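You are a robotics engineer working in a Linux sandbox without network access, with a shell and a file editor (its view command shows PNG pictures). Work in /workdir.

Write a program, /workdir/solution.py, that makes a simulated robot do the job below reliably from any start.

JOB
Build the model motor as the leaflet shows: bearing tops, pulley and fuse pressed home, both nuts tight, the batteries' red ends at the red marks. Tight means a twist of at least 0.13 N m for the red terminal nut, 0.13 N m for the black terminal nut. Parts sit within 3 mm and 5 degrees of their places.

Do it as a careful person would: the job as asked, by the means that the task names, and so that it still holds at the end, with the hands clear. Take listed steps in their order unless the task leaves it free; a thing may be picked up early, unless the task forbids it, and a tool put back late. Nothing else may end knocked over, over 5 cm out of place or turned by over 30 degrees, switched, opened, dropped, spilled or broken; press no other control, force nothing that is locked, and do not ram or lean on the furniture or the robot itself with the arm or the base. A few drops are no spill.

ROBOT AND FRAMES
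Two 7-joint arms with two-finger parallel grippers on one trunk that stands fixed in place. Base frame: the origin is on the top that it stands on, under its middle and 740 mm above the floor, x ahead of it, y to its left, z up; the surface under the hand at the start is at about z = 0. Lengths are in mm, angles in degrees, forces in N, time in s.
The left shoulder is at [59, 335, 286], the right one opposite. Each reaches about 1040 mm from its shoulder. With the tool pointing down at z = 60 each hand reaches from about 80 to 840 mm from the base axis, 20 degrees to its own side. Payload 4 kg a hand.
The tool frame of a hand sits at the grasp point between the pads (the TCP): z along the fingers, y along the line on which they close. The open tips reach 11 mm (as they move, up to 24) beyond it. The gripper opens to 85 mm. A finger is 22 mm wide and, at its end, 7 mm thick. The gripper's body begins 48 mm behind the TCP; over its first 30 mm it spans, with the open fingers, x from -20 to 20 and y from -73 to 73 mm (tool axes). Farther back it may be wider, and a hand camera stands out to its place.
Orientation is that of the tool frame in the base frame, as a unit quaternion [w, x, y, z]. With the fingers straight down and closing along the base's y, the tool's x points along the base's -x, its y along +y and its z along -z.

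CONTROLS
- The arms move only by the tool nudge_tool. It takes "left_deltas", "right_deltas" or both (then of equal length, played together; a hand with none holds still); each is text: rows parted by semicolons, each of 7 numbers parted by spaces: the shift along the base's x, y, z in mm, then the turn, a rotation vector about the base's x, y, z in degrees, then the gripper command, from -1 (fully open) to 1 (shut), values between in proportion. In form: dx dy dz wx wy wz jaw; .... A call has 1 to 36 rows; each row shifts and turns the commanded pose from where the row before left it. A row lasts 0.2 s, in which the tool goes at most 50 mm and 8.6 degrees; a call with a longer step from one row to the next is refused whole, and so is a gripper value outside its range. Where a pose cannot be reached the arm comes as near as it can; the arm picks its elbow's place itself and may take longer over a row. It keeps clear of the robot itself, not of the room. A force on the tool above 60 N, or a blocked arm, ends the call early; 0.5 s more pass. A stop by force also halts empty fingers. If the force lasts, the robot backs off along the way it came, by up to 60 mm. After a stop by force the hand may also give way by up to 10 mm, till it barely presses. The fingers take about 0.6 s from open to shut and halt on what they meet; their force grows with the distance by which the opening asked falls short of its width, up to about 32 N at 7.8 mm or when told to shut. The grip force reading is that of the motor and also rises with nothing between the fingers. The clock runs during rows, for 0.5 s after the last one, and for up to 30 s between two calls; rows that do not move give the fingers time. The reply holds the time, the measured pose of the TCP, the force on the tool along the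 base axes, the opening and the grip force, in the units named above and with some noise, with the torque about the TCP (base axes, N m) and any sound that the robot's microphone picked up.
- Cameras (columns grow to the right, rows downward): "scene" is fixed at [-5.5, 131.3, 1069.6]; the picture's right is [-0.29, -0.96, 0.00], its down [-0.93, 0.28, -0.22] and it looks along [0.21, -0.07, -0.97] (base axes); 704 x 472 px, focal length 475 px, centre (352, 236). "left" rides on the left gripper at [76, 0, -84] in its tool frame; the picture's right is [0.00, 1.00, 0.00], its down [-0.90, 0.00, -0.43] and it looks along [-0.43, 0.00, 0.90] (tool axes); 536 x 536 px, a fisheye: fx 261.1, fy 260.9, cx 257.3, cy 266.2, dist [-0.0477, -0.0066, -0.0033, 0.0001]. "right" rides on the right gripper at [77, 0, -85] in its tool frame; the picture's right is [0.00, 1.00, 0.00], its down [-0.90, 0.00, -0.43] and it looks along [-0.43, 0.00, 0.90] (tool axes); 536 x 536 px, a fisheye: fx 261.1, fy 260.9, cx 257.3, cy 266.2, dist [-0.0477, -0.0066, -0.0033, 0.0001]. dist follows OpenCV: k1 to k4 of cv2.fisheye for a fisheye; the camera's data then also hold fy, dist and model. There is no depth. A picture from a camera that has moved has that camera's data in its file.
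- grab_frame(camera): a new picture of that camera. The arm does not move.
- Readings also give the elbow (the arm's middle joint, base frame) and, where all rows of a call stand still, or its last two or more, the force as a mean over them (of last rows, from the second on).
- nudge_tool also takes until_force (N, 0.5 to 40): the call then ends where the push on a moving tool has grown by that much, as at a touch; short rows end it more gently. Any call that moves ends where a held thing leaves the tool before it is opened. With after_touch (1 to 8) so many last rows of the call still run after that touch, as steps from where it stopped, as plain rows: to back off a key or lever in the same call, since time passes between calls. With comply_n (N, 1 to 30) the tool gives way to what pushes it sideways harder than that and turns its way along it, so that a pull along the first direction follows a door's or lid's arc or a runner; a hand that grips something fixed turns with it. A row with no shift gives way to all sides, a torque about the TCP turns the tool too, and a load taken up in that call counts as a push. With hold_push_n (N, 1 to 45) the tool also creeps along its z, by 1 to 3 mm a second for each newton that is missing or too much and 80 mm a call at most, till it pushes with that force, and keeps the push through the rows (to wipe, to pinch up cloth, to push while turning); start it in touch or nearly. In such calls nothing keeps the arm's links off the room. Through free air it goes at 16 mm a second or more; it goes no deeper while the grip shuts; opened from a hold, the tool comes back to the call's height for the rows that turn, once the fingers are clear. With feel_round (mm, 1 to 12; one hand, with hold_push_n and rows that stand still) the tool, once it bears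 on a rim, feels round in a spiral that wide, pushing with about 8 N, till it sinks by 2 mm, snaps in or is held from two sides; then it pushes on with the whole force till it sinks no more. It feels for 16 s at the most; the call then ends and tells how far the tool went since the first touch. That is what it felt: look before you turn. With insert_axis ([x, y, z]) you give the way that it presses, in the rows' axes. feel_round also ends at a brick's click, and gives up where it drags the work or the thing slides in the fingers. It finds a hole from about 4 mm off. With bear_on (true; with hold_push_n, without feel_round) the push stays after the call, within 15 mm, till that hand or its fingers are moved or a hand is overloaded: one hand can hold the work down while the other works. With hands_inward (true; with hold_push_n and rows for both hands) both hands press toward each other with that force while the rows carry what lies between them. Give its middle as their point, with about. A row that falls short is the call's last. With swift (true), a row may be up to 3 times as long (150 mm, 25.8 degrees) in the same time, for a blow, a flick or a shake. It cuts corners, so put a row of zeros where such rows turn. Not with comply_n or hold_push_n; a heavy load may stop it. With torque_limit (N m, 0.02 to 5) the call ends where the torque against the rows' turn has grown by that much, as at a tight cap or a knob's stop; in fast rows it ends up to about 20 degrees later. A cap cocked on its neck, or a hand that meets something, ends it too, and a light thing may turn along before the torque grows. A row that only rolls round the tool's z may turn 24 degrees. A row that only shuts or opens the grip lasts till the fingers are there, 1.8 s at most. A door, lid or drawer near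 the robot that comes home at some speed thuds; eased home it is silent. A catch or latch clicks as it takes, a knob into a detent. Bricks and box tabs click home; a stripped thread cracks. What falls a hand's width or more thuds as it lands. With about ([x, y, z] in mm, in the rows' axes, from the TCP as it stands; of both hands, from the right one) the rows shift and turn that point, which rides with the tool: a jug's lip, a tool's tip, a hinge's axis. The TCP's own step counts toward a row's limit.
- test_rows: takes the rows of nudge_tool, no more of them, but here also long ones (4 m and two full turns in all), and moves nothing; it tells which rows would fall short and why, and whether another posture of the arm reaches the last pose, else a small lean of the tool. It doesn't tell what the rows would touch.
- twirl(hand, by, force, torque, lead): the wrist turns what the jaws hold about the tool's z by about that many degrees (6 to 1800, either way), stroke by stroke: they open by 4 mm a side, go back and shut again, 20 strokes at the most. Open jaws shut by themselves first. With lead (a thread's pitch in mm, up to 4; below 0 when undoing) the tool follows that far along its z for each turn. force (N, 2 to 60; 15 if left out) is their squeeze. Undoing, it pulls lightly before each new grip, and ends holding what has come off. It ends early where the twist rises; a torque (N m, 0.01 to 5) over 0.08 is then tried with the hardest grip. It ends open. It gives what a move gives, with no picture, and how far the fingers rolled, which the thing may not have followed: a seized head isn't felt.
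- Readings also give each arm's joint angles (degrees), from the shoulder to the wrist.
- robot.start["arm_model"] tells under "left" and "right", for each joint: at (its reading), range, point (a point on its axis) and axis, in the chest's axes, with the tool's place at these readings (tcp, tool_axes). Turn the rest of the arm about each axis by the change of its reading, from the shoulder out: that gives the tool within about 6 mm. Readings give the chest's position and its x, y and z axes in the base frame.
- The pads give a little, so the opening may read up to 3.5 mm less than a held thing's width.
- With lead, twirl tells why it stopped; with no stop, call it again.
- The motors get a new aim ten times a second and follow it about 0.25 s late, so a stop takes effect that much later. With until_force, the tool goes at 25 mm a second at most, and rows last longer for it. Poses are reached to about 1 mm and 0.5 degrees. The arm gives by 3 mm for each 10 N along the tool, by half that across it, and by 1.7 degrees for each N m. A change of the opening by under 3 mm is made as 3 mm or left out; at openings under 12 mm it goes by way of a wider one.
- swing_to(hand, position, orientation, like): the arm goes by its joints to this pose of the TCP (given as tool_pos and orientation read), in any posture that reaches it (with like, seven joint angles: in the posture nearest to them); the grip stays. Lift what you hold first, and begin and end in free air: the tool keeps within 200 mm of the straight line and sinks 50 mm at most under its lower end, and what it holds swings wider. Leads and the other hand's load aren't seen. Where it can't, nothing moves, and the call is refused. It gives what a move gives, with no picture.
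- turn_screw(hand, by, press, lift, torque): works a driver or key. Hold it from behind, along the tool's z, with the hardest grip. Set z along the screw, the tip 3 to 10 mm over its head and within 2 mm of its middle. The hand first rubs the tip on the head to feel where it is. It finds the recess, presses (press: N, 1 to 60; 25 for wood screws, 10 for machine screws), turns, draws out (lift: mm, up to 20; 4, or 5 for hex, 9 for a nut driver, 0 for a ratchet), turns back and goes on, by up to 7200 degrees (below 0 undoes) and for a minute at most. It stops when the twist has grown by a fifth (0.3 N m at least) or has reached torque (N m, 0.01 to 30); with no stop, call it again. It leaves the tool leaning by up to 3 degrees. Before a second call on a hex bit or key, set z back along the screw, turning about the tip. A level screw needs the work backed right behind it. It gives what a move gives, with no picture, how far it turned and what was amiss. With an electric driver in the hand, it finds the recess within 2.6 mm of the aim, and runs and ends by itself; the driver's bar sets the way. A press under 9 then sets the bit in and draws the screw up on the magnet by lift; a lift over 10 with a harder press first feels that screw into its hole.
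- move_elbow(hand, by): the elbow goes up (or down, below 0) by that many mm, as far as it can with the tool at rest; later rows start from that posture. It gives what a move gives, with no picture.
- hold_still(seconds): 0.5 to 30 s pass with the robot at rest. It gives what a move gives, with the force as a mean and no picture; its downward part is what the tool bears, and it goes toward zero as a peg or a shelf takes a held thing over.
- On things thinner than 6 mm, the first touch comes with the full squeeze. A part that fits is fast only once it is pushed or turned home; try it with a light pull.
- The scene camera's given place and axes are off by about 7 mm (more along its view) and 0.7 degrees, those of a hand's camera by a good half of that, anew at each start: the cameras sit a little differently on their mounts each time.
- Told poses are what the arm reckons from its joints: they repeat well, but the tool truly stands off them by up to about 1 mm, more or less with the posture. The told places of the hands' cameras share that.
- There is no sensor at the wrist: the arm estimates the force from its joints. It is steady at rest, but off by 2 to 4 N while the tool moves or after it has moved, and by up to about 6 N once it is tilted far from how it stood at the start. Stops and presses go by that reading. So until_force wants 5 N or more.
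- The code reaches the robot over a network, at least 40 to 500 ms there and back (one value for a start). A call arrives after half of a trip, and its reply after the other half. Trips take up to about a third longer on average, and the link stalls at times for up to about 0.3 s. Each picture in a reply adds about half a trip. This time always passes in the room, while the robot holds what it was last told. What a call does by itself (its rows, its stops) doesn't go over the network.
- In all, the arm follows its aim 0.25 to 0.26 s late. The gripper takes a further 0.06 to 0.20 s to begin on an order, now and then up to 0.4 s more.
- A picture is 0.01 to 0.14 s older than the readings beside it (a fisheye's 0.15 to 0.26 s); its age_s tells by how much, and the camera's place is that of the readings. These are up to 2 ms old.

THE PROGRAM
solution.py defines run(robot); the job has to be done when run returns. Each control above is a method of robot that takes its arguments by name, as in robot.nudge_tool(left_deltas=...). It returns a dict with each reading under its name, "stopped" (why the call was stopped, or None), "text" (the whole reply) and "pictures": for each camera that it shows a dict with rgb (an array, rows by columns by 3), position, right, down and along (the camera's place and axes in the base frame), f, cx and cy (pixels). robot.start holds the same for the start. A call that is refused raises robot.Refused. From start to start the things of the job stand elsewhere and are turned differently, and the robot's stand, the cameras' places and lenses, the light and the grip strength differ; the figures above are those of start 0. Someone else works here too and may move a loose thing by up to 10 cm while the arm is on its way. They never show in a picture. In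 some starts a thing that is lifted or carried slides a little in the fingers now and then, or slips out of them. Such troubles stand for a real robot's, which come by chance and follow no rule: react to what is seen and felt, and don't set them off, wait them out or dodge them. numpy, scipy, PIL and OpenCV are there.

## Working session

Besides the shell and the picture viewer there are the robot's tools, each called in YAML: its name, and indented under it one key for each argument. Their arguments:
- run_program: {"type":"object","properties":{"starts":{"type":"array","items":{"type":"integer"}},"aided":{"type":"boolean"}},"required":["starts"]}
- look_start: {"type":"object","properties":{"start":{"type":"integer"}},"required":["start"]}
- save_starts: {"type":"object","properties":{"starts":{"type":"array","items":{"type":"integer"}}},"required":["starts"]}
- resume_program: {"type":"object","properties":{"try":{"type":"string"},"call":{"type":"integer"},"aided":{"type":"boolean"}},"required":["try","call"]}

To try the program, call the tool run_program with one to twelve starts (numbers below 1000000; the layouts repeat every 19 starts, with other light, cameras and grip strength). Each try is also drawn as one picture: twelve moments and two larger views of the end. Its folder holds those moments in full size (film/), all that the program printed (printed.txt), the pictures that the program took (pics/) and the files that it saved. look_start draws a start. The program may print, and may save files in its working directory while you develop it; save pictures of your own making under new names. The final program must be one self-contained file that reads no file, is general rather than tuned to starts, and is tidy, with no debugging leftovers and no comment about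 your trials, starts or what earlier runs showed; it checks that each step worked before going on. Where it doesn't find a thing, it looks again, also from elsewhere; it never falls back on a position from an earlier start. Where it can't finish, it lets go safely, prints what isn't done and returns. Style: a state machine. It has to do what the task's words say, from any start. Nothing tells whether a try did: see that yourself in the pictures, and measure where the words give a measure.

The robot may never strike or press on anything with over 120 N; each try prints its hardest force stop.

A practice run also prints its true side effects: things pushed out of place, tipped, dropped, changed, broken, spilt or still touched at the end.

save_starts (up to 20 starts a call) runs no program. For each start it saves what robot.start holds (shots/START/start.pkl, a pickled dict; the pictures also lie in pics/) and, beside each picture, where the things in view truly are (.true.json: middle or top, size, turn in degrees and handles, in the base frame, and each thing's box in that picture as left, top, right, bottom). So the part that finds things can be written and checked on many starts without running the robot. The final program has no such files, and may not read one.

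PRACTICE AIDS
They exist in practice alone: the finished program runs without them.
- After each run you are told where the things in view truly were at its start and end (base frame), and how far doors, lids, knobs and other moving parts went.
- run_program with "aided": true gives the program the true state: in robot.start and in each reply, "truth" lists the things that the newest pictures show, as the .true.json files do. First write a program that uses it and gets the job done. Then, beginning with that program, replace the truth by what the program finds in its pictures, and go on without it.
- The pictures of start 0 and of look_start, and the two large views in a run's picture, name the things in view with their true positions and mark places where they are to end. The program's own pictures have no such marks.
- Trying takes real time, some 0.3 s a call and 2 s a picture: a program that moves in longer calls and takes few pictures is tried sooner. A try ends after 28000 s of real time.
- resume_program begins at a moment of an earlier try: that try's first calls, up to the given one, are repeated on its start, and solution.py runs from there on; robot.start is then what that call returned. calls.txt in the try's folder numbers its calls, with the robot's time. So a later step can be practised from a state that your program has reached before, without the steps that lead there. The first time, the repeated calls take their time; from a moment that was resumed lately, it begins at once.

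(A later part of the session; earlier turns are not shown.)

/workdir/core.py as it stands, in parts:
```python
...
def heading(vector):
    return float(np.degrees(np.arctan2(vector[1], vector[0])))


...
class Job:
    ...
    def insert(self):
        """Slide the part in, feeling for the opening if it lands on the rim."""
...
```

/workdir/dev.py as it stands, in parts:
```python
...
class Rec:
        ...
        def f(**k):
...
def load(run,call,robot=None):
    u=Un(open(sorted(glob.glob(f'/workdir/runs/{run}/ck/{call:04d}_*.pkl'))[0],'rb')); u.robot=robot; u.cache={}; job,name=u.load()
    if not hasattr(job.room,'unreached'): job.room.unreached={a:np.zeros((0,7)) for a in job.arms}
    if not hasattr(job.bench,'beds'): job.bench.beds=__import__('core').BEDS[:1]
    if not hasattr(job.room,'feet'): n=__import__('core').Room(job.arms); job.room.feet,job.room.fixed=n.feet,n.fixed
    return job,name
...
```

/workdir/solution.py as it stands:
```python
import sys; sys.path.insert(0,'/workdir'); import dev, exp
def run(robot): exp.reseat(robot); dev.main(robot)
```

```bash
cd /workdir && ./sl 058_start185 yoke | head -40; echo ......; ./sl 058_start194 'black nut' | head -40
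```

```text
119 search 2.5 []
125 refind (0.49, ([389.1, 183.4, 29.3]), ([30.9, 86.8]), 8.3)
125 plan right 2.74 17.5 31 [41, 45] [-18.7 29.6 39.2] 
132 TROUBLE the right arm fell 16 mm short
139 refind (0.68, ([391.2, 182.6, 26.9]), ([30.5, 85.2]), 4.0)
139 plan left 0.66 17.5 31 [0, 0] [-0. 29.6 39.1] 
147 refind (0.64, ([390.9, 182.5, 27.3]), ([0.3, 0.8]), 4.5)
147 == pick yoke
151 closed 17.5 17.49 [-0. -0.1 -0.1]
153 grasp 0.61 [0.6 0.04 0.03]
158 hold 0.63 0.61 0.41 0.36 0.37 0.37 0.36 -0.0
161 hold 0.61 0.61 0.36 0.34 0.38 0.35 0.29 0.0
162 lined [-0.5 0.05 -0.48]
163 short -0.7 of 4.0 [0.35 0.06]
165 == verify yoke
176 check yoke [(0.56, 0.9), (0.56, 1.7), (0.55, 2.0), (0.53, 1.6), (0.49, 2.1), (0.55, 2.0), (0.48, 3.4)] [ 0.6 -0.2 -0.1]
176 colour 766 0.88 0.56
181 refind (0.8, ([402.7, 262.7, 20.5]), ([4. , 4.3]), 3.5)
181 plan left 0.81 10.0 24 [0, 0] [-0. 0. 45.1] 
188 refind (0.74, ([405.4, 263. , 20.6]), ([4.1, 7.4]), 3.9)
188 == pick red magnet
192 closed 10.1 10.0 [-0.5 0. -0.4]
194 grasp 0.46 [ 0.74 -0.3 -0. ]
199 hold 0.71 0.53 0.50 0.47 -0.1
203 hold 0.71 0.54 0.54 0.52 -0.0
204 lined [0.1 0.38 0.46]
207 hold 0.60 0.53 0.47 0.46 0.0
207 short 9.2 of 9.3 [ 0.59 -0.78]
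208 short -0.0 of 9.3 [-1.34 2.26]
210 == verify red magnet
218 check red magnet [(0.64, 1.1), (0.71, 3.2), (0.65, 3.4), (0.64, 3.8), (0.68, 4.7), (0.65, 3.5), (0.63, 3.7)] [-0.1 0.5 0.1]
218 colour 228 1.0 0.64
222 refind (0.88, ([427.6, 321.9, 18.9]), ([1.8, 1. ]), 3.6)
222 plan left 0.77 34.0 48 [0, 0] [ 0. 8.4 37.9] 
228 refind (0.87, ([427.5, 321.7, 19.6]), ([0.5, 0.7]), 4.4)
228 == pick blue magnet
232 closed 34.1 34.0 [-0.1 0.1 -0.9]
234 grasp 0.61 [ 0.92 -0.23 0.02]
239 hold 0.62 0.36 0.36 0.37 0.34 0.32 0.35 0.0
242 hold 0.69 0.69 0.37 0.39 0.34 0.35 0.34 0.1
......
688 check red nut [(0.78, 0.2), (0.8, 0.6), (0.8, 0.5), (0.73, 1.4), (0.75, 2.2), (0.75, 0.8), (0.82, 1.4)] [-0. -0.2 -0. ]
688 colour 208 1.0 0.78
700 refind (0.62, ([ 142. , -333.2, 8. ]), ([ 5.2, 36.3]), -1.4)
700 plan right 8.9 18.6 27 [48, 8] [-20.2 0. 19.1] STAGE
706 refind (0.55, ([ 140.6, -333.5, 11.8]), ([ 17.2, 157.9]), 0.2)
706 plan right 5.51 18.6 33 [37, 15] [-20. 0. -4.3] STAGE
711 refind (0.55, ([ 140.8, -333. , 11.5]), ([1.6, 9.1]), -0.1)
711 == pick black nut
715 closed 18.9 18.6 [ 0.4 -0.3 -0.3]
717 grasp 0.57 [ 1.33 -0.05 0.01]
718 == set_down black nut
723 hold 0.46 0.44 0.38 0.15 0.0
725 set 2.26
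743 refind (0.71, ([ 376.3, -108.8, 6.7]), ([ 5.5, 90.4]), -0.7)
743 plan left 8.56 18.6 33 [30, 60] [-13.8 0. -12.7] STAGE
750 refind (0.81, ([ 376.1, -108.7, 7.5]), ([0.5, 1.9]), -0.0)
750 == pick black nut
754 closed 19.2 18.6 [ 0.3 -0.6 0.5]
756 grasp 0.68 [0.76 0.1 0. ]
757 == set_down black nut
758 draw back True
759 draw back True
760 draw back True
761 TROUBLE there is no free way for the left arm
761 == set_down black nut
761 REFUSED swing_to it found no way there; nothing moved
765 hold 0.63 0.65 0.66 0.11 0.02 0.02 0.1
768 set 1.64
788 refind (0.81, ([387. , 28.6, 9.3]), ([0.8, 0.7]), -0.0)
788 plan left 4.75 18.6 33 [30, 60] [17.8 0. 24. ] STAGE
795 refind (0.82, ([387. , 28.6, 9.3]), ([0. , 0.3]), -0.0)
795 == pick black nut
799 closed 19.2 18.6 [-0.2 0.3 0.5]
801 grasp 0.81 [0.08 0.13 0. ]
802 == set_down black nut
807 hold 0.89 0.88 0.87 0.03 0.00 0.00 0.0
809 set -0.07
818 refind (0.91, ([393.2, -41.1, 6.9]), ([0.9, 0.3]), -0.4)
818 plan left 1.08 18.6 33 [0, 0] [-0. 0. 28.4] 
824 refind (0.91, ([393.4, -41.1, 6.6]), ([0.7, 0.3]), -0.7)
```

```bash
cd /workdir && cat dev.py | head -80; ls runs/058_start194/ck | sort -n | tail -3; cat src/e_kit.py
```

```text
import sys,pickle,time,json,os,glob,traceback,io,zlib
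import numpy as np
class Rec:
    """robot wrapper that records every call"""
    def __init__(s,robot,n=0):
        s._r=robot; s.start=robot.start; s.Refused=robot.Refused; s.n=n; s.f=open('log.txt','w'); s.rec=open('rec.pkl','wb'); s.t0=time.time(); s.last=robot.start
        pickle.dump(('start',{},robot.start),s.rec)
    def log(s,*a):
        with np.printoptions(suppress=True,precision=2,legacy='1.25'): print(f'[{s.n} {time.time()-s.t0:.0f}s]',*a,file=s.f,flush=True)
    def __getattr__(s,name):
        if name.startswith('_'): raise AttributeError(name)
        def f(**k):
            try: r=getattr(s._r,name)(**k)
            except s.Refused as e:
                s.log('REFUSED',name,e); pickle.dump((name,k,('refused',str(e))),s.rec); raise
            s.n+=1
            q=r
            if r.get('pictures'): q=dict(r,pictures={c:dict(p,rgb=None) for c,p in r['pictures'].items()})
            pickle.dump((name,k,q,s.n),s.rec); s.rec.flush(); s.last=r
            return r
        return f
def kinds():
    import core
    return {k.name:k for k in vars(core).values() if isinstance(k,core.Kind)}
class Pk(pickle.Pickler):
    def persistent_id(s,o):
        import core
        if isinstance(o,Rec): return ('robot',)
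        if isinstance(o,core.Kind): return ('kind',o.name)
        if isinstance(o,core.Step): return ('step',o.name)
        if isinstance(o,core.View): return ('view',o.file,o.lens,o.blockers[0][1],o.width)
def view_from(file,lens,tool,width):
    import core,cv2
    p=json.load(open(file.replace('.png','.json'))); p['rgb']=cv2.imread(file)[:,:,::-1]
    v=core.View(p,lens,[(core.hand_shape(width),tool,1.0),(core.MAST_FOOT,np.eye(4),2.0)]); v.file=file; v.width=width; return v
class Un(pickle.Unpickler):
    def persistent_load(s,p):
        import core
        if p[0]=='robot': return s.robot
        if p[0]=='kind': return kinds()[p[1]]
        if p[0]=='step': return core.STEP[p[1]]
        if p[1] not in s.cache: s.cache[p[1]]=view_from(*p[1:])
        return s.cache[p[1]]
def load(run,call,robot=None):
    u=Un(open(sorted(glob.glob(f'/workdir/runs/{run}/ck/{call:04d}_*.pkl'))[0],'rb')); u.robot=robot; u.cache={}; job,name=u.load()
    if not hasattr(job.room,'unreached'): job.room.unreached={a:np.zeros((0,7)) for a in job.arms}
    if not hasattr(job.bench,'beds'): job.bench.beds=__import__('core').BEDS[:1]
    if not hasattr(job.room,'feet'): n=__import__('core').Room(job.arms); job.room.feet,job.room.fixed=n.feet,n.fixed
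    return job,name
def nearest(r,kind,point):
    from truth import KEY
    name={'bearing post':'post','brush holder':'holder','bearing top':'top'}.get(kind.name,kind.name)
    ts=[t for t in r.last.get('truth',[]) if KEY.get(t['name'])==name]
    return min(ts,key=lambda t:np.linalg.norm(point-t['centre']),default=None)
def main(robot,resume=None,state=None,hook=None):
    import core
    r=Rec(robot,resume[1] if resume else 0); os.makedirs('ck',exist_ok=True); os.makedirs('v',exist_ok=True); count=[0]
    look=core.Arm.look
    def look2(arm):
        import cv2
        v=look(arm); v.width=round(arm.width); v.file=os.path.abspath(f'v/{r.n:04d}.png'); p=r.last['pictures'][arm.name]
        cv2.imwrite(v.file,np.ascontiguousarray(p['rgb'][:,:,::-1])); json.dump({k:np.asarray(x).tolist() for k,x in p.items() if k!='rgb'},open(v.file.replace('.png','.json'),'w')); return v
    core.Arm.look=look2
    def trace(*a):
        if a[0]=='state':
            job,st=a[1:]; count[0]+=1
            Pk(open(f'ck/{r.n:04d}_{count[0]:03d}.pkl','wb')).dump((job,st.__name__)); r.log('==',st.__name__,job.step and job.step.name)
            if hook: hook(job,st,r)
        elif a[0]=='read':
            if a[1].get('heard'): r.log('HEARD',a[1]['heard'])
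        elif a[0]=='part':
            t=nearest(r,a[1].kind,a[1].middle)
            if t: r.log('  T part err',np.round(a[1].middle-t['centre'],1),'tilt',t['tilt'],round(core.slope(a[1].frame[:3,2])))
        elif a[0]=='inhand':
            job=a[1]; arm=job.plan.arm; k=job.part.kind; m=core.apply(job.held,k.shape.middle); t=nearest(r,k,core.apply(arm.tool,m))
            if t: r.log('  T inhand',np.round(core.apply(core.inverse(arm.tool),t['centre'])-m,1),'tilt',t['tilt'],round(core.slope((arm.tool@job.held)[:3,2])))
        elif a[0]=='aim': pass
        else: r.log(*a)
    core.trace=trace
    try:
1113_195.pkl
1113_196.pkl
1127_197.pkl


# ---------------------------------------------------------------------------
# The kit: its parts, how they may lie and be held, and the steps of the leaflet
# ---------------------------------------------------------------------------

TABLE, TRAY, PLATE = 0.0, 5.0, 14.0
FLOOR = (TABLE + TRAY) / 2
AXIS_Y, AXIS_Z = 26.0, 57.7
BOTH = (-1, 1)

UPRIGHT = np.eye(3)
ON_FACE, ON_EDGE, ON_HEAD = turn(EY, 90), turn(EX, 90), turn(EX, 180)
HALF_TURNS = [UPRIGHT, turn(EZ, 180)]
FLIPS = HALF_TURNS + [turn(EX, 180), turn(EY, 180)]


# The pads close along one axis on the box between the x, y and z bounds, all taken in the axes of basis;
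# toll is an extra cost for a grip that hides the part from the hand's camera.
Grip = namedtuple("Grip", "axis x y z basis toll", defaults=(UPRIGHT, 0.0))


class Kind:
    """A kind of part.

    grips: the places where the pads may close on it; rests: the ways in which it may lie;
    alike: turns about its middle that leave it the same; round_axis: the axis about which any turn
    leaves it the same; stands: the rests in which it may be set down to be taken from above;
    rigour: over 1 for a kind that is easily confused with other things, as a bearing top is with a label."""

    def __init__(self, name, colour, solids, grips, rests, alike=(UPRIGHT,), round_axis=None, spacing=1.2,
                 stands=(UPRIGHT,), rigour=1.0):
        self.name, self.colour, self.shape, self.rigour = name, colour, Shape(solids, spacing), rigour
        self.grips = [Grip(*grip) for grip in grips]
        self.rests, self.round_axis, self.stands = rests, round_axis, list(stands)
        self.waist = min(min(self.shape.high - self.shape.low) / 2, 16)
        middle = pose(self.shape.middle)
        self.alike = [middle @ pose(rotation=r) @ inverse(middle) for r in alike]

    @cached_property
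    def lies(self):
        """For each rest, frames turned all ways about the vertical, the coloured faces over the origin."""
        step = min(np.degrees(3 * self.shape.spacing / self.shape.radius), 10)
        anchor = self.shape.skin[0][self.shape.skin[2] == self.colour].mean(0)
        lies = []
        for rest in self.rests:
            first = self.resting(rest, (0, 0, 0))
            first = shifted(first, -apply(first, anchor) * (1, 1, 0))
            same = [gap(self.nearest(pose(rotation=turn(EZ, a)) @ first, first), first)[1] < 1 for a in (90, 180)]
            span = 1 if same[0] else 180 if same[1] else 360
            lies.append([pose(rotation=turn(EZ, yaw)) @ first for yaw in ticks(0, span, step)])
        return lies

    def spins(self, frame):
        """The frame turned about the part's round axis, if it has one; a lying part keeps y near level."""
        if self.round_axis is None:
            return [frame]
        axis, angles = frame[:3, :3] @ self.round_axis, range(0, 360, 15)
        if abs(axis[2]) < 0.9:
            frame = self.spun(frame, np.cross(EZ, axis))
            angles = [a + b for a in (0, 180) for b in (0, 4, -4, 8, -8, 15, -15, 24, -24)]
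        return [frame @ pose(rotation=turn(self.round_axis, angle)) for angle in angles]

    def variants(self, frame):
        """All frames that describe the part standing at this frame."""
        return [spin for a in self.alike for spin in self.spins(frame @ a)]

    def spun(self, frame, y):
        """The frame turned about the round axis till its y axis is nearest to y."""
        local = y @ frame[:3, :3]
        angle = np.degrees(np.arctan2(np.cross(EY, local) @ self.round_axis, local[1]))
        return frame @ pose(rotation=turn(self.round_axis, angle))

    def nearest(self, frame, goal):
        """Of all frames that describe the part standing at frame, the one most like goal."""
        frames = [frame @ a for a in self.alike]
        if self.round_axis is not None:
            frames = [self.spun(f, goal[:3, 1]) for f in frames]
        return min(frames, key=lambda f: gap(f, goal)[1])

    def steadied(self, frame, most=12):
        """The frame with its lean taken out, or None if the part leans by more than most."""
        lean = frame[2, :3]
        if self.round_axis is not None and abs(lean @ self.round_axis) < 0.7:
            upward = unit(lean - self.round_axis * (lean @ self.round_axis))
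        else:
            upward = np.round(0.7 * lean)
        if not upward.any() or slope(lean, upward) > most:
            return None
        middle = pose(self.shape.middle)
        return frame @ middle @ twist(np.r_[0, 0, 0, np.cross(upward, lean)]) @ inverse(middle)

    def foot(self, frame):
        """The height of the part's lowest point."""
        return float((self.shape.cloud @ frame[2, :3]).min() + frame[2, 3])

    def resting(self, rotation, position):
        """The frame of the part with its middle over a position and its lowest point on it."""
        drop = self.foot(pose(rotation=rotation))
        return pose(np.array(position, float) - [*(rotation @ self.shape.middle)[:2], drop], rotation)


def yoke_side(s):
    return ([Box((-19.8, 19.8), (35.5 * s, 38.2 * s), (0, 45), "steel"),
             Box((-17.8, 17.8), (22.5 * s, 33.5 * s), (3.2, 28.5), "dark")]
            + walls((0, 28 * s), (35.6, 11), 1.7, (3.2, 37.8), "dark"))


def magnet(name, colour):
    bounds = (-17, 17), (-5, 5), (0, 30)
    return Kind(name, colour, [Box(*bounds, colour)], [(axis, *bounds) for axis in (1, 0, 2)],
                [UPRIGHT, ON_EDGE, ON_FACE], FLIPS)


def nut(name, colour):
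    return Kind(name, colour,
                [Cylinder(2, (0, 3.2), 6, colour), Cylinder(2, (3.2, 14.4), 9.3, colour),
                 disc((0, 0, 14.4), 2.6, EZ, "hole"), disc((0, 0, 0), 2.6, -EZ, "hole")],
                [(1, (0, 0), (-9.3, 9.3), (3.2, 14.4))],
                [UPRIGHT, ON_FACE, turn(EY, 45), turn(EY, 135), ON_HEAD], round_axis=EZ, spacing=1.0,
                stands=[UPRIGHT, ON_FACE])


def corner_grip(angle):
    """A grip across a diagonal of the fuse, to get it out of a narrow place."""
    basis = turn(EY, -angle)
    x, _, z = (np.array([(9.4 * np.sign(angle), 0, 12.2), (-7.3 * np.sign(angle), 0, -6.6)]) @ basis).T
    return 0, sorted(x), (-1.5, 1.5), (z.mean() - 0.5, z.mean() + 0.5), basis


BASE = Kind(
    "base", "cream",
    [Box((-107.5, 107.5), (-74.5, 74.5), (0, PLATE), "cream", 8)]
    + walls((-24, AXIS_Y), (41, 78), 2.4, (PLATE, 18), "cream")
    + [wall for s in BOTH for wall in walls((62 * s, AXIS_Y), (10.8, 24.8), 2.7, (PLATE, 23), "cream")]
    + [wall for y in (62, -10) for wall in walls((32, y), (17, 17), 2.4, (PLATE, 18), "cream")]
    + [Cylinder(2, (PLATE, 67), 2.3, "metal", (32, y, 0)) for y in (62, -10)]
    + [wall for x in (-68, -6) for wall in walls((x, -52), (52.4, 28), 2.4, (PLATE, 22.6), "dark")]
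    + [Box((x - 26.2, x + 26.2), (-66, -38), (PLATE, PLATE + 0.3), "dark") for x in (-68, -6)]
    + walls((56, -52), (15.6, 4.2), 2.5, (PLATE, 21.7), "dark")
    + [disc((52, 62, PLATE), 4.8, EZ, "red"), disc((52, -10, PLATE), 4.8, EZ, "dark")],
    [], [UPRIGHT], spacing=2.5)
YOKE = Kind("yoke", "steel", [Box((-19.8, 19.8), (-35.5, 35.5), (0, 3.2), "steel")] + yoke_side(1) + yoke_side(-1),
            [(1, (-20, 20), (-38.3, 38.3), (0, 45)), (1, (-19, 19), (20.8, 38.3), (3, 38)),
             (0, (-19.8, 19.8), (21, 38), (3, 38))],
            [UPRIGHT, ON_FACE, ON_EDGE, ON_HEAD], HALF_TURNS, spacing=1.8, stands=[UPRIGHT, ON_FACE])
RED_MAGNET, BLUE_MAGNET = magnet("red magnet", "red"), magnet("blue magnet", "blue")
POST = Kind("bearing post", "blue",
            [Box((-5, 5), (-12, 12), (0, 9.2), "blue"), Box((-7, 7), (-16, 16), (9.2, 40.3), "blue")]
            + [Box((-7, 7), (3.2 * s, 16 * s), (40.3, 47), "blue") for s in BOTH]
            + [Cylinder(2, (47, 52.8), 2.1, "blue", (0, 10 * s, 0)) for s in BOTH],
            [(axis, (-7, 7), (-16, 16), (9.2, 47)) for axis in (0, 1)],
            [UPRIGHT, ON_FACE, ON_EDGE], HALF_TURNS)
ARMATURE = Kind("armature", "copper",
                [Cylinder(0, (-47, 110), 2.8, "metal"), Cylinder(0, (-18, 18), 18.9, "core"),
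                 Cylinder(0, (-22, 22), 13.5, "copper"), Cylinder(0, (22, 46.2), 3.9, "sleeve"),
                 Cylinder(0, (46.2, 66.2), 7.9, "copper"), Cylinder(0, (-28, -25), 6, "white"),
                 Cylinder(0, (73.5, 76.5), 6, "white"), Cylinder(0, (94.5, 96.5), 5, "metal")],
                [(1, (46.2, 66.2), (-7.9, 7.9), (0, 0))],
                [UPRIGHT, turn(EY, 8)], round_axis=EX, spacing=1.5)
TOP = Kind("bearing top", "white",
           [Box((-6.5, 6.5), (-16.3, 16.3), (0, 12), "white", 4.7)]
           + [disc((0, 10 * s, 6 + 6 * t), 2.25, t * EZ, "hole") for s in BOTH for t in BOTH],
           [(1, (-2, 2), (-16.3, 16.3), (0, 12)), (0, (-6.5, 6.5), (-11, 11), (0, 12))],
           [UPRIGHT, ON_FACE], FLIPS, spacing=1.0, rigour=1.35)
PULLEY = Kind("pulley", "orange",
              [Cylinder(2, (0, 3.5), 16, "orange"), Cylinder(2, (3.5, 9.7), 13, "orange"),
               Cylinder(2, (9.7, 13.2), 16, "orange"), disc((0, 0, 13.2), 3.4, EZ, "hole"),
               disc((0, 0, 0), 3.4, -EZ, "hole")],
              [(1, (0, 0), (-16, 16), (0, 13.2))], [UPRIGHT, ON_FACE], [UPRIGHT, ON_HEAD], EZ,
              stands=[ON_FACE])
HOLDER = Kind("brush holder", "brown",
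              walls((0, 0), (5.8, 5.8), 5.1, (0, 48), "brown")
              + [Box((-4, 4), (8, 19.8), (39.5, 47.3), "brass"), Box((-3, 3), (19.8, 27), (40.5, 46.6), "dark")],
              [(0, (-8, 8), (-8, 8), (0, 48)), (1, (-8, 8), (-8, 8), (0, 38))],
              [UPRIGHT, ON_FACE, ON_FACE.T, ON_EDGE, turn(EX, -65), ON_HEAD], stands=[UPRIGHT, ON_FACE])
RED_NUT, BLACK_NUT = nut("red nut", "red"), nut("black nut", "dark")
FUSE = Kind("fuse", "yellow",
            [Box((-9.4, 9.4), (-3, 3), (0, 12.2), "yellow"), Box((-7.3, 7.3), (-1.5, 1.5), (-6.6, 0), "metal")],
            [(axis, (-9.4, 9.4), (-3, 3), (0, 12.2), UPRIGHT, 2.5 * axis) for axis in (0, 1)]
            + [(2, (-7.3, 7.3), (-2, 2), (-6.6, 12.2))] + [corner_grip(s * a) for a in (30, 48, 66) for s in BOTH],
            [ON_EDGE, UPRIGHT, ON_HEAD, ON_FACE], HALF_TURNS, spacing=0.8, stands=[UPRIGHT, ON_EDGE])
BATTERY = Kind("battery", "green",
               [Cylinder(0, (-24.1, 24), 8.5, "metal"), Cylinder(0, (-23.4, 11.3), 12.9, "green"),
                Cylinder(0, (11.3, 23.4), 12.9, "red"), Cylinder(0, (23.4, 25.8), 2.5, "metal")],
               [(1, (-23, 23), (-13, 13), (0, 0))], [UPRIGHT, ON_FACE.T, ON_FACE], round_axis=EX, spacing=1.5)

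# From the commutator's rear end to the outer face of a pulley that is home.
HUB_SPAN = 63.9

# The two stands that hold the armature in its tray, in the frame of the armature lying on them.
STANDS = Shape([Box((x - 4, x + 4), (-15, 15), (-24, 5), "dark") for x in (-36, 86)])

# seat: the part's frame on the base; depth: how far it slides in, along way; host: the step whose
# part takes it; finish: what is still to be done once it is there; drop: how far short of its
# seat it is let go.
Step = namedtuple("Step", "name kind seat depth host finish way drop", defaults=(None, None, -EZ, 0.0))

STEPS = [
    Step("yoke", YOKE, pose((-24, AXIS_Y, PLATE)), 4.0),
    Step("red magnet", RED_MAGNET, pose((-24, AXIS_Y + 28, 42.7)), 9.3, "yoke"),
    Step("blue magnet", BLUE_MAGNET, pose((-24, AXIS_Y - 28, 42.7)), 9.3, "yoke"),
    Step("rear post", POST, pose((-62, AXIS_Y, 14.3)), 9.0),
    Step("front post", POST, pose((62, AXIS_Y, 14.3)), 9.0),
    Step("armature", ARMATURE, pose((-24.2, AXIS_Y, AXIS_Z)), 6.5),
    Step("rear bearing top", TOP, pose((-62, AXIS_Y, 61.5)), 6.0, "rear post", "press"),
    Step("front bearing top", TOP, pose((62, AXIS_Y, 61.5)), 6.0, "front post", "press"),
    Step("pulley", PULLEY, pose((72.5, AXIS_Y, AXIS_Z), ON_FACE), 13.0, "armature", "pinch", -EX, 1.5),
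    Step("red side brush holder", HOLDER, pose((32, 62, PLATE), turn(EZ, 180)), 53.0),
    Step("black side brush holder", HOLDER, pose((32, -10, PLATE)), 53.0),
    Step("red nut", RED_NUT, pose((32, 62, 62)), 5.0, None, "tighten"),
    Step("black nut", BLACK_NUT, pose((32, -10, 62)), 5.0, None, "tighten"),
    Step("fuse", FUSE, pose((56, -52, 21.7)), 6.6, None, "press"),
    Step("rear battery", BATTERY, pose((-69, -52, 27.2)), 8.4, drop=2.0),
    Step("front battery", BATTERY, pose((-7, -52, 27.2)), 8.4, drop=2.0),
]
STEP = {step.name: step for step in STEPS}
```

```bash
cd /workdir && cat > tmp/mkends.py <<'EOF'
import sys,glob,os; sys.path.insert(0,'/workdir')
import dev,core,numpy as np
for d in sorted(glob.glob('/workdir/runs/058_start*')):
    run=os.path.basename(d); call=int(sorted(os.listdir(d+'/ck'))[-1][:4])
    job,_=dev.load(run,call); f=job.bench.base.frame
    print(f"{run[9:]}: base middle [{f[0,3]:.1f}, {f[1,3]:.1f}, 7], turned {core.heading(f[:3,0]):.1f}")
EOF
./py tmp/mkends.py > tmp/e058.txt; cat tmp/e058.txt; time ./py tmp/endfit.py tmp/e058.txt 058
```

```text
185: base middle [277.8, -8.2, 7], turned -14.3
187: base middle [286.9, -87.3, 7], turned -157.6
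188: base middle [221.5, 11.8, 7], turned 3.7
189: base middle [262.1, 45.2, 7], turned 154.4
190: base middle [277.9, 33.0, 7], turned -23.6
191: base middle [266.6, 53.2, 7], turned 162.5
192: base middle [210.7, 57.9, 7], turned -12.9
193: base middle [336.7, -260.9, 7], turned -10.1
194: base middle [214.8, -11.7, 7], turned -174.9
195: base middle [280.4, 57.2, 7], turned -179.6
196: base middle [220.4, -4.2, 7], turned -29.6
205: base middle [275.5, 35.8, 7], turned -97.3
185: armatur [ 7.5 26.  58.3] 0.61; pulley [79.7 25.6 57.8] 0.68; fuse [ 55.8 -52.1  25.1] 0.72; rear ba [-68.2 -50.8  27.4] 0.61; front b [ -3.9 -52.2  26.8] 0.72;
187: armatur [ 7.2 25.5 58. ] 0.65; pulley [79.5 25.6 58.2] 0.74; fuse [ 56.  -52.6  24. ] 0.68; rear ba [-67.8 -51.9  26.5] 0.77; front b [ -5.1 -51.4  27. ] 0.72;
188: armatur [ 7.2 26.  58.1] 0.61; pulley [79.6 25.7 58.1] 0.71; fuse [ 56.1 -52.   24.8] 0.73; rear ba [-68.6 -52.3  27.2] 0.75; front b [ -6.6 -50.7  26.5] 0.72;
189: armatur [ 7.7 26.1 58. ] 0.63; pulley [79.9 25.7 58.2] 0.73; fuse [ 56.1 -52.6  24.8] 0.72; rear ba [-68.9 -53.5  26.8] 0.76; front b [ -6.4 -52.2  26.7] 0.70;
190: armatur [ 6.9 25.9 57.7] 0.64; pulley [79.1 25.3 58.1] 0.72; fuse [ 56.  -52.5  24.3] 0.72; rear ba [-66.8 -51.3  26.6] 0.68; front b [ -5.8 -51.   26.9] 0.70;
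191: armatur [ 7.4 25.6 58. ] 0.63; pulley [79.5 25.9 58.5] 0.75; fuse [ 56.  -52.3  24.6] 0.70; rear ba [-68.5 -52.7  26.7] 0.68; front b [ -5.4 -51.3  26.9] 0.71;
192: armatur [ 8.3 25.5 59.1] 0.36; pulley [81.  25.3 56.5] 0.35; fuse [ 55.6 -51.3  26.1] 0.51; rear ba [-66.3 -50.   27.6] 0.42; front b [ -5.8 -50.2  29.9] 0.42;
193: armatur [ 7.9 26.  57.6] 0.67; pulley [80.  25.6 57.8] 0.68; fuse [ 56.2 -51.9  24.7] 0.86; rear ba [-68.2 -52.4  26.8] 0.73; front b [ -6.1 -52.4  27.2] 0.73;
194: armatur [ 7.4 26.4 57.9] 0.62; pulley [79.8 26.4 58.3] 0.68; fuse [ 55.9 -52.2  24.6] 0.71; rear ba [-68.9 -51.8  26.7] 0.70; front b [ -4.8 -50.3  27.3] 0.65;
195: armatur [ 7.  26.  58.1] 0.65; pulley [79.4 25.6 58. ] 0.74; fuse [ 55.9 -52.5  24.5] 0.69; rear ba [-68.  -52.8  27. ] 0.71; front b [ -4.5 -51.9  26.8] 0.74;
196: armatur [ 7.9 25.7 58. ] 0.62; pulley [80.3 25.6 57.9] 0.71; fuse [ 56.2 -51.8  24.6] 0.75; rear ba [-67.1 -52.2  27.2] 0.70; front b [ -6.9 -52.1  26.7] 0.70;
205: armatur [ 7.  25.7 58. ] 0.63; pulley [79.3 25.6 58.1] 0.70; fuse [ 55.6 -52.4  24.5] 0.74; rear ba [-67.7 -51.8  26.9] 0.71; front b [ -6.9 -53.6  26.9] 0.76;
real	0m7.161s
user	0m6.880s
sys	0m0.275s
```

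```bash
cd /workdir && ./fin && ./py tmp/lint.py; awk 'length>120' solution.py | head; wc -l solution.py; grep -n "trace\|exp\b\|open(\|pickle\|truth" solution.py | head; cp solution.py tmp/final_v9.py; rm -rf tmp/src_v9; cp -r src tmp/src_v9; head -40 solution.py
```

```text
30d7bfb978271b9c39e76eb0e2e16103  solution.py
CHK 2170 print(f"{name}: {trouble}")
CHK 2678 print("Not done: " + ", ".join(undone) if undone else "The motor is built.")
UNUSED def press
UNUSED def pinch
UNUSED def tighten
2683
2683 solution.py
690:    support = (np.minimum(2 * weights, expected) * np.exp(-misses ** 2)).sum() / (expected.sum() + 3)
1158:        weight = np.exp(-sunk / 8 - 0.04 * unusual) * (trust if frame is known else 1)
"""Builds the model motor from its kit with a two-armed robot.

The parts are found by fitting their shapes to pictures from the hand cameras. A state machine
(the class Job) then takes the leaflet's steps in order: it sights a part, plans a grasp, carries the
part to its seat, feels it in, makes it fast, and looks whether it sits there before it goes on.
"""

import itertools
from collections import Counter, namedtuple
from contextlib import suppress
from functools import cached_property, lru_cache

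import cv2
import numpy as np
from scipy.optimize import least_squares
from scipy.spatial.distance import cdist
from scipy.spatial.transform import Rotation

# ---------------------------------------------------------------------------
# Geometry: poses are 4 x 4 matrices, lengths are in mm and angles in degrees
# ---------------------------------------------------------------------------

EX, EY, EZ = np.eye(3)


def unit(v):
    v = np.asarray(v, float)
    return v / np.maximum(np.linalg.norm(v, axis=-1, keepdims=True), 1e-12)


def turn(axis, angle):
    return Rotation.from_rotvec(unit(axis) * np.radians(angle)).as_matrix()


def pose(position=(0, 0, 0), rotation=None):
    out = np.eye(4)
    out[:3, 3] = position
    if rotation is not None:
        out[:3, :3] = rotation
    return out
```

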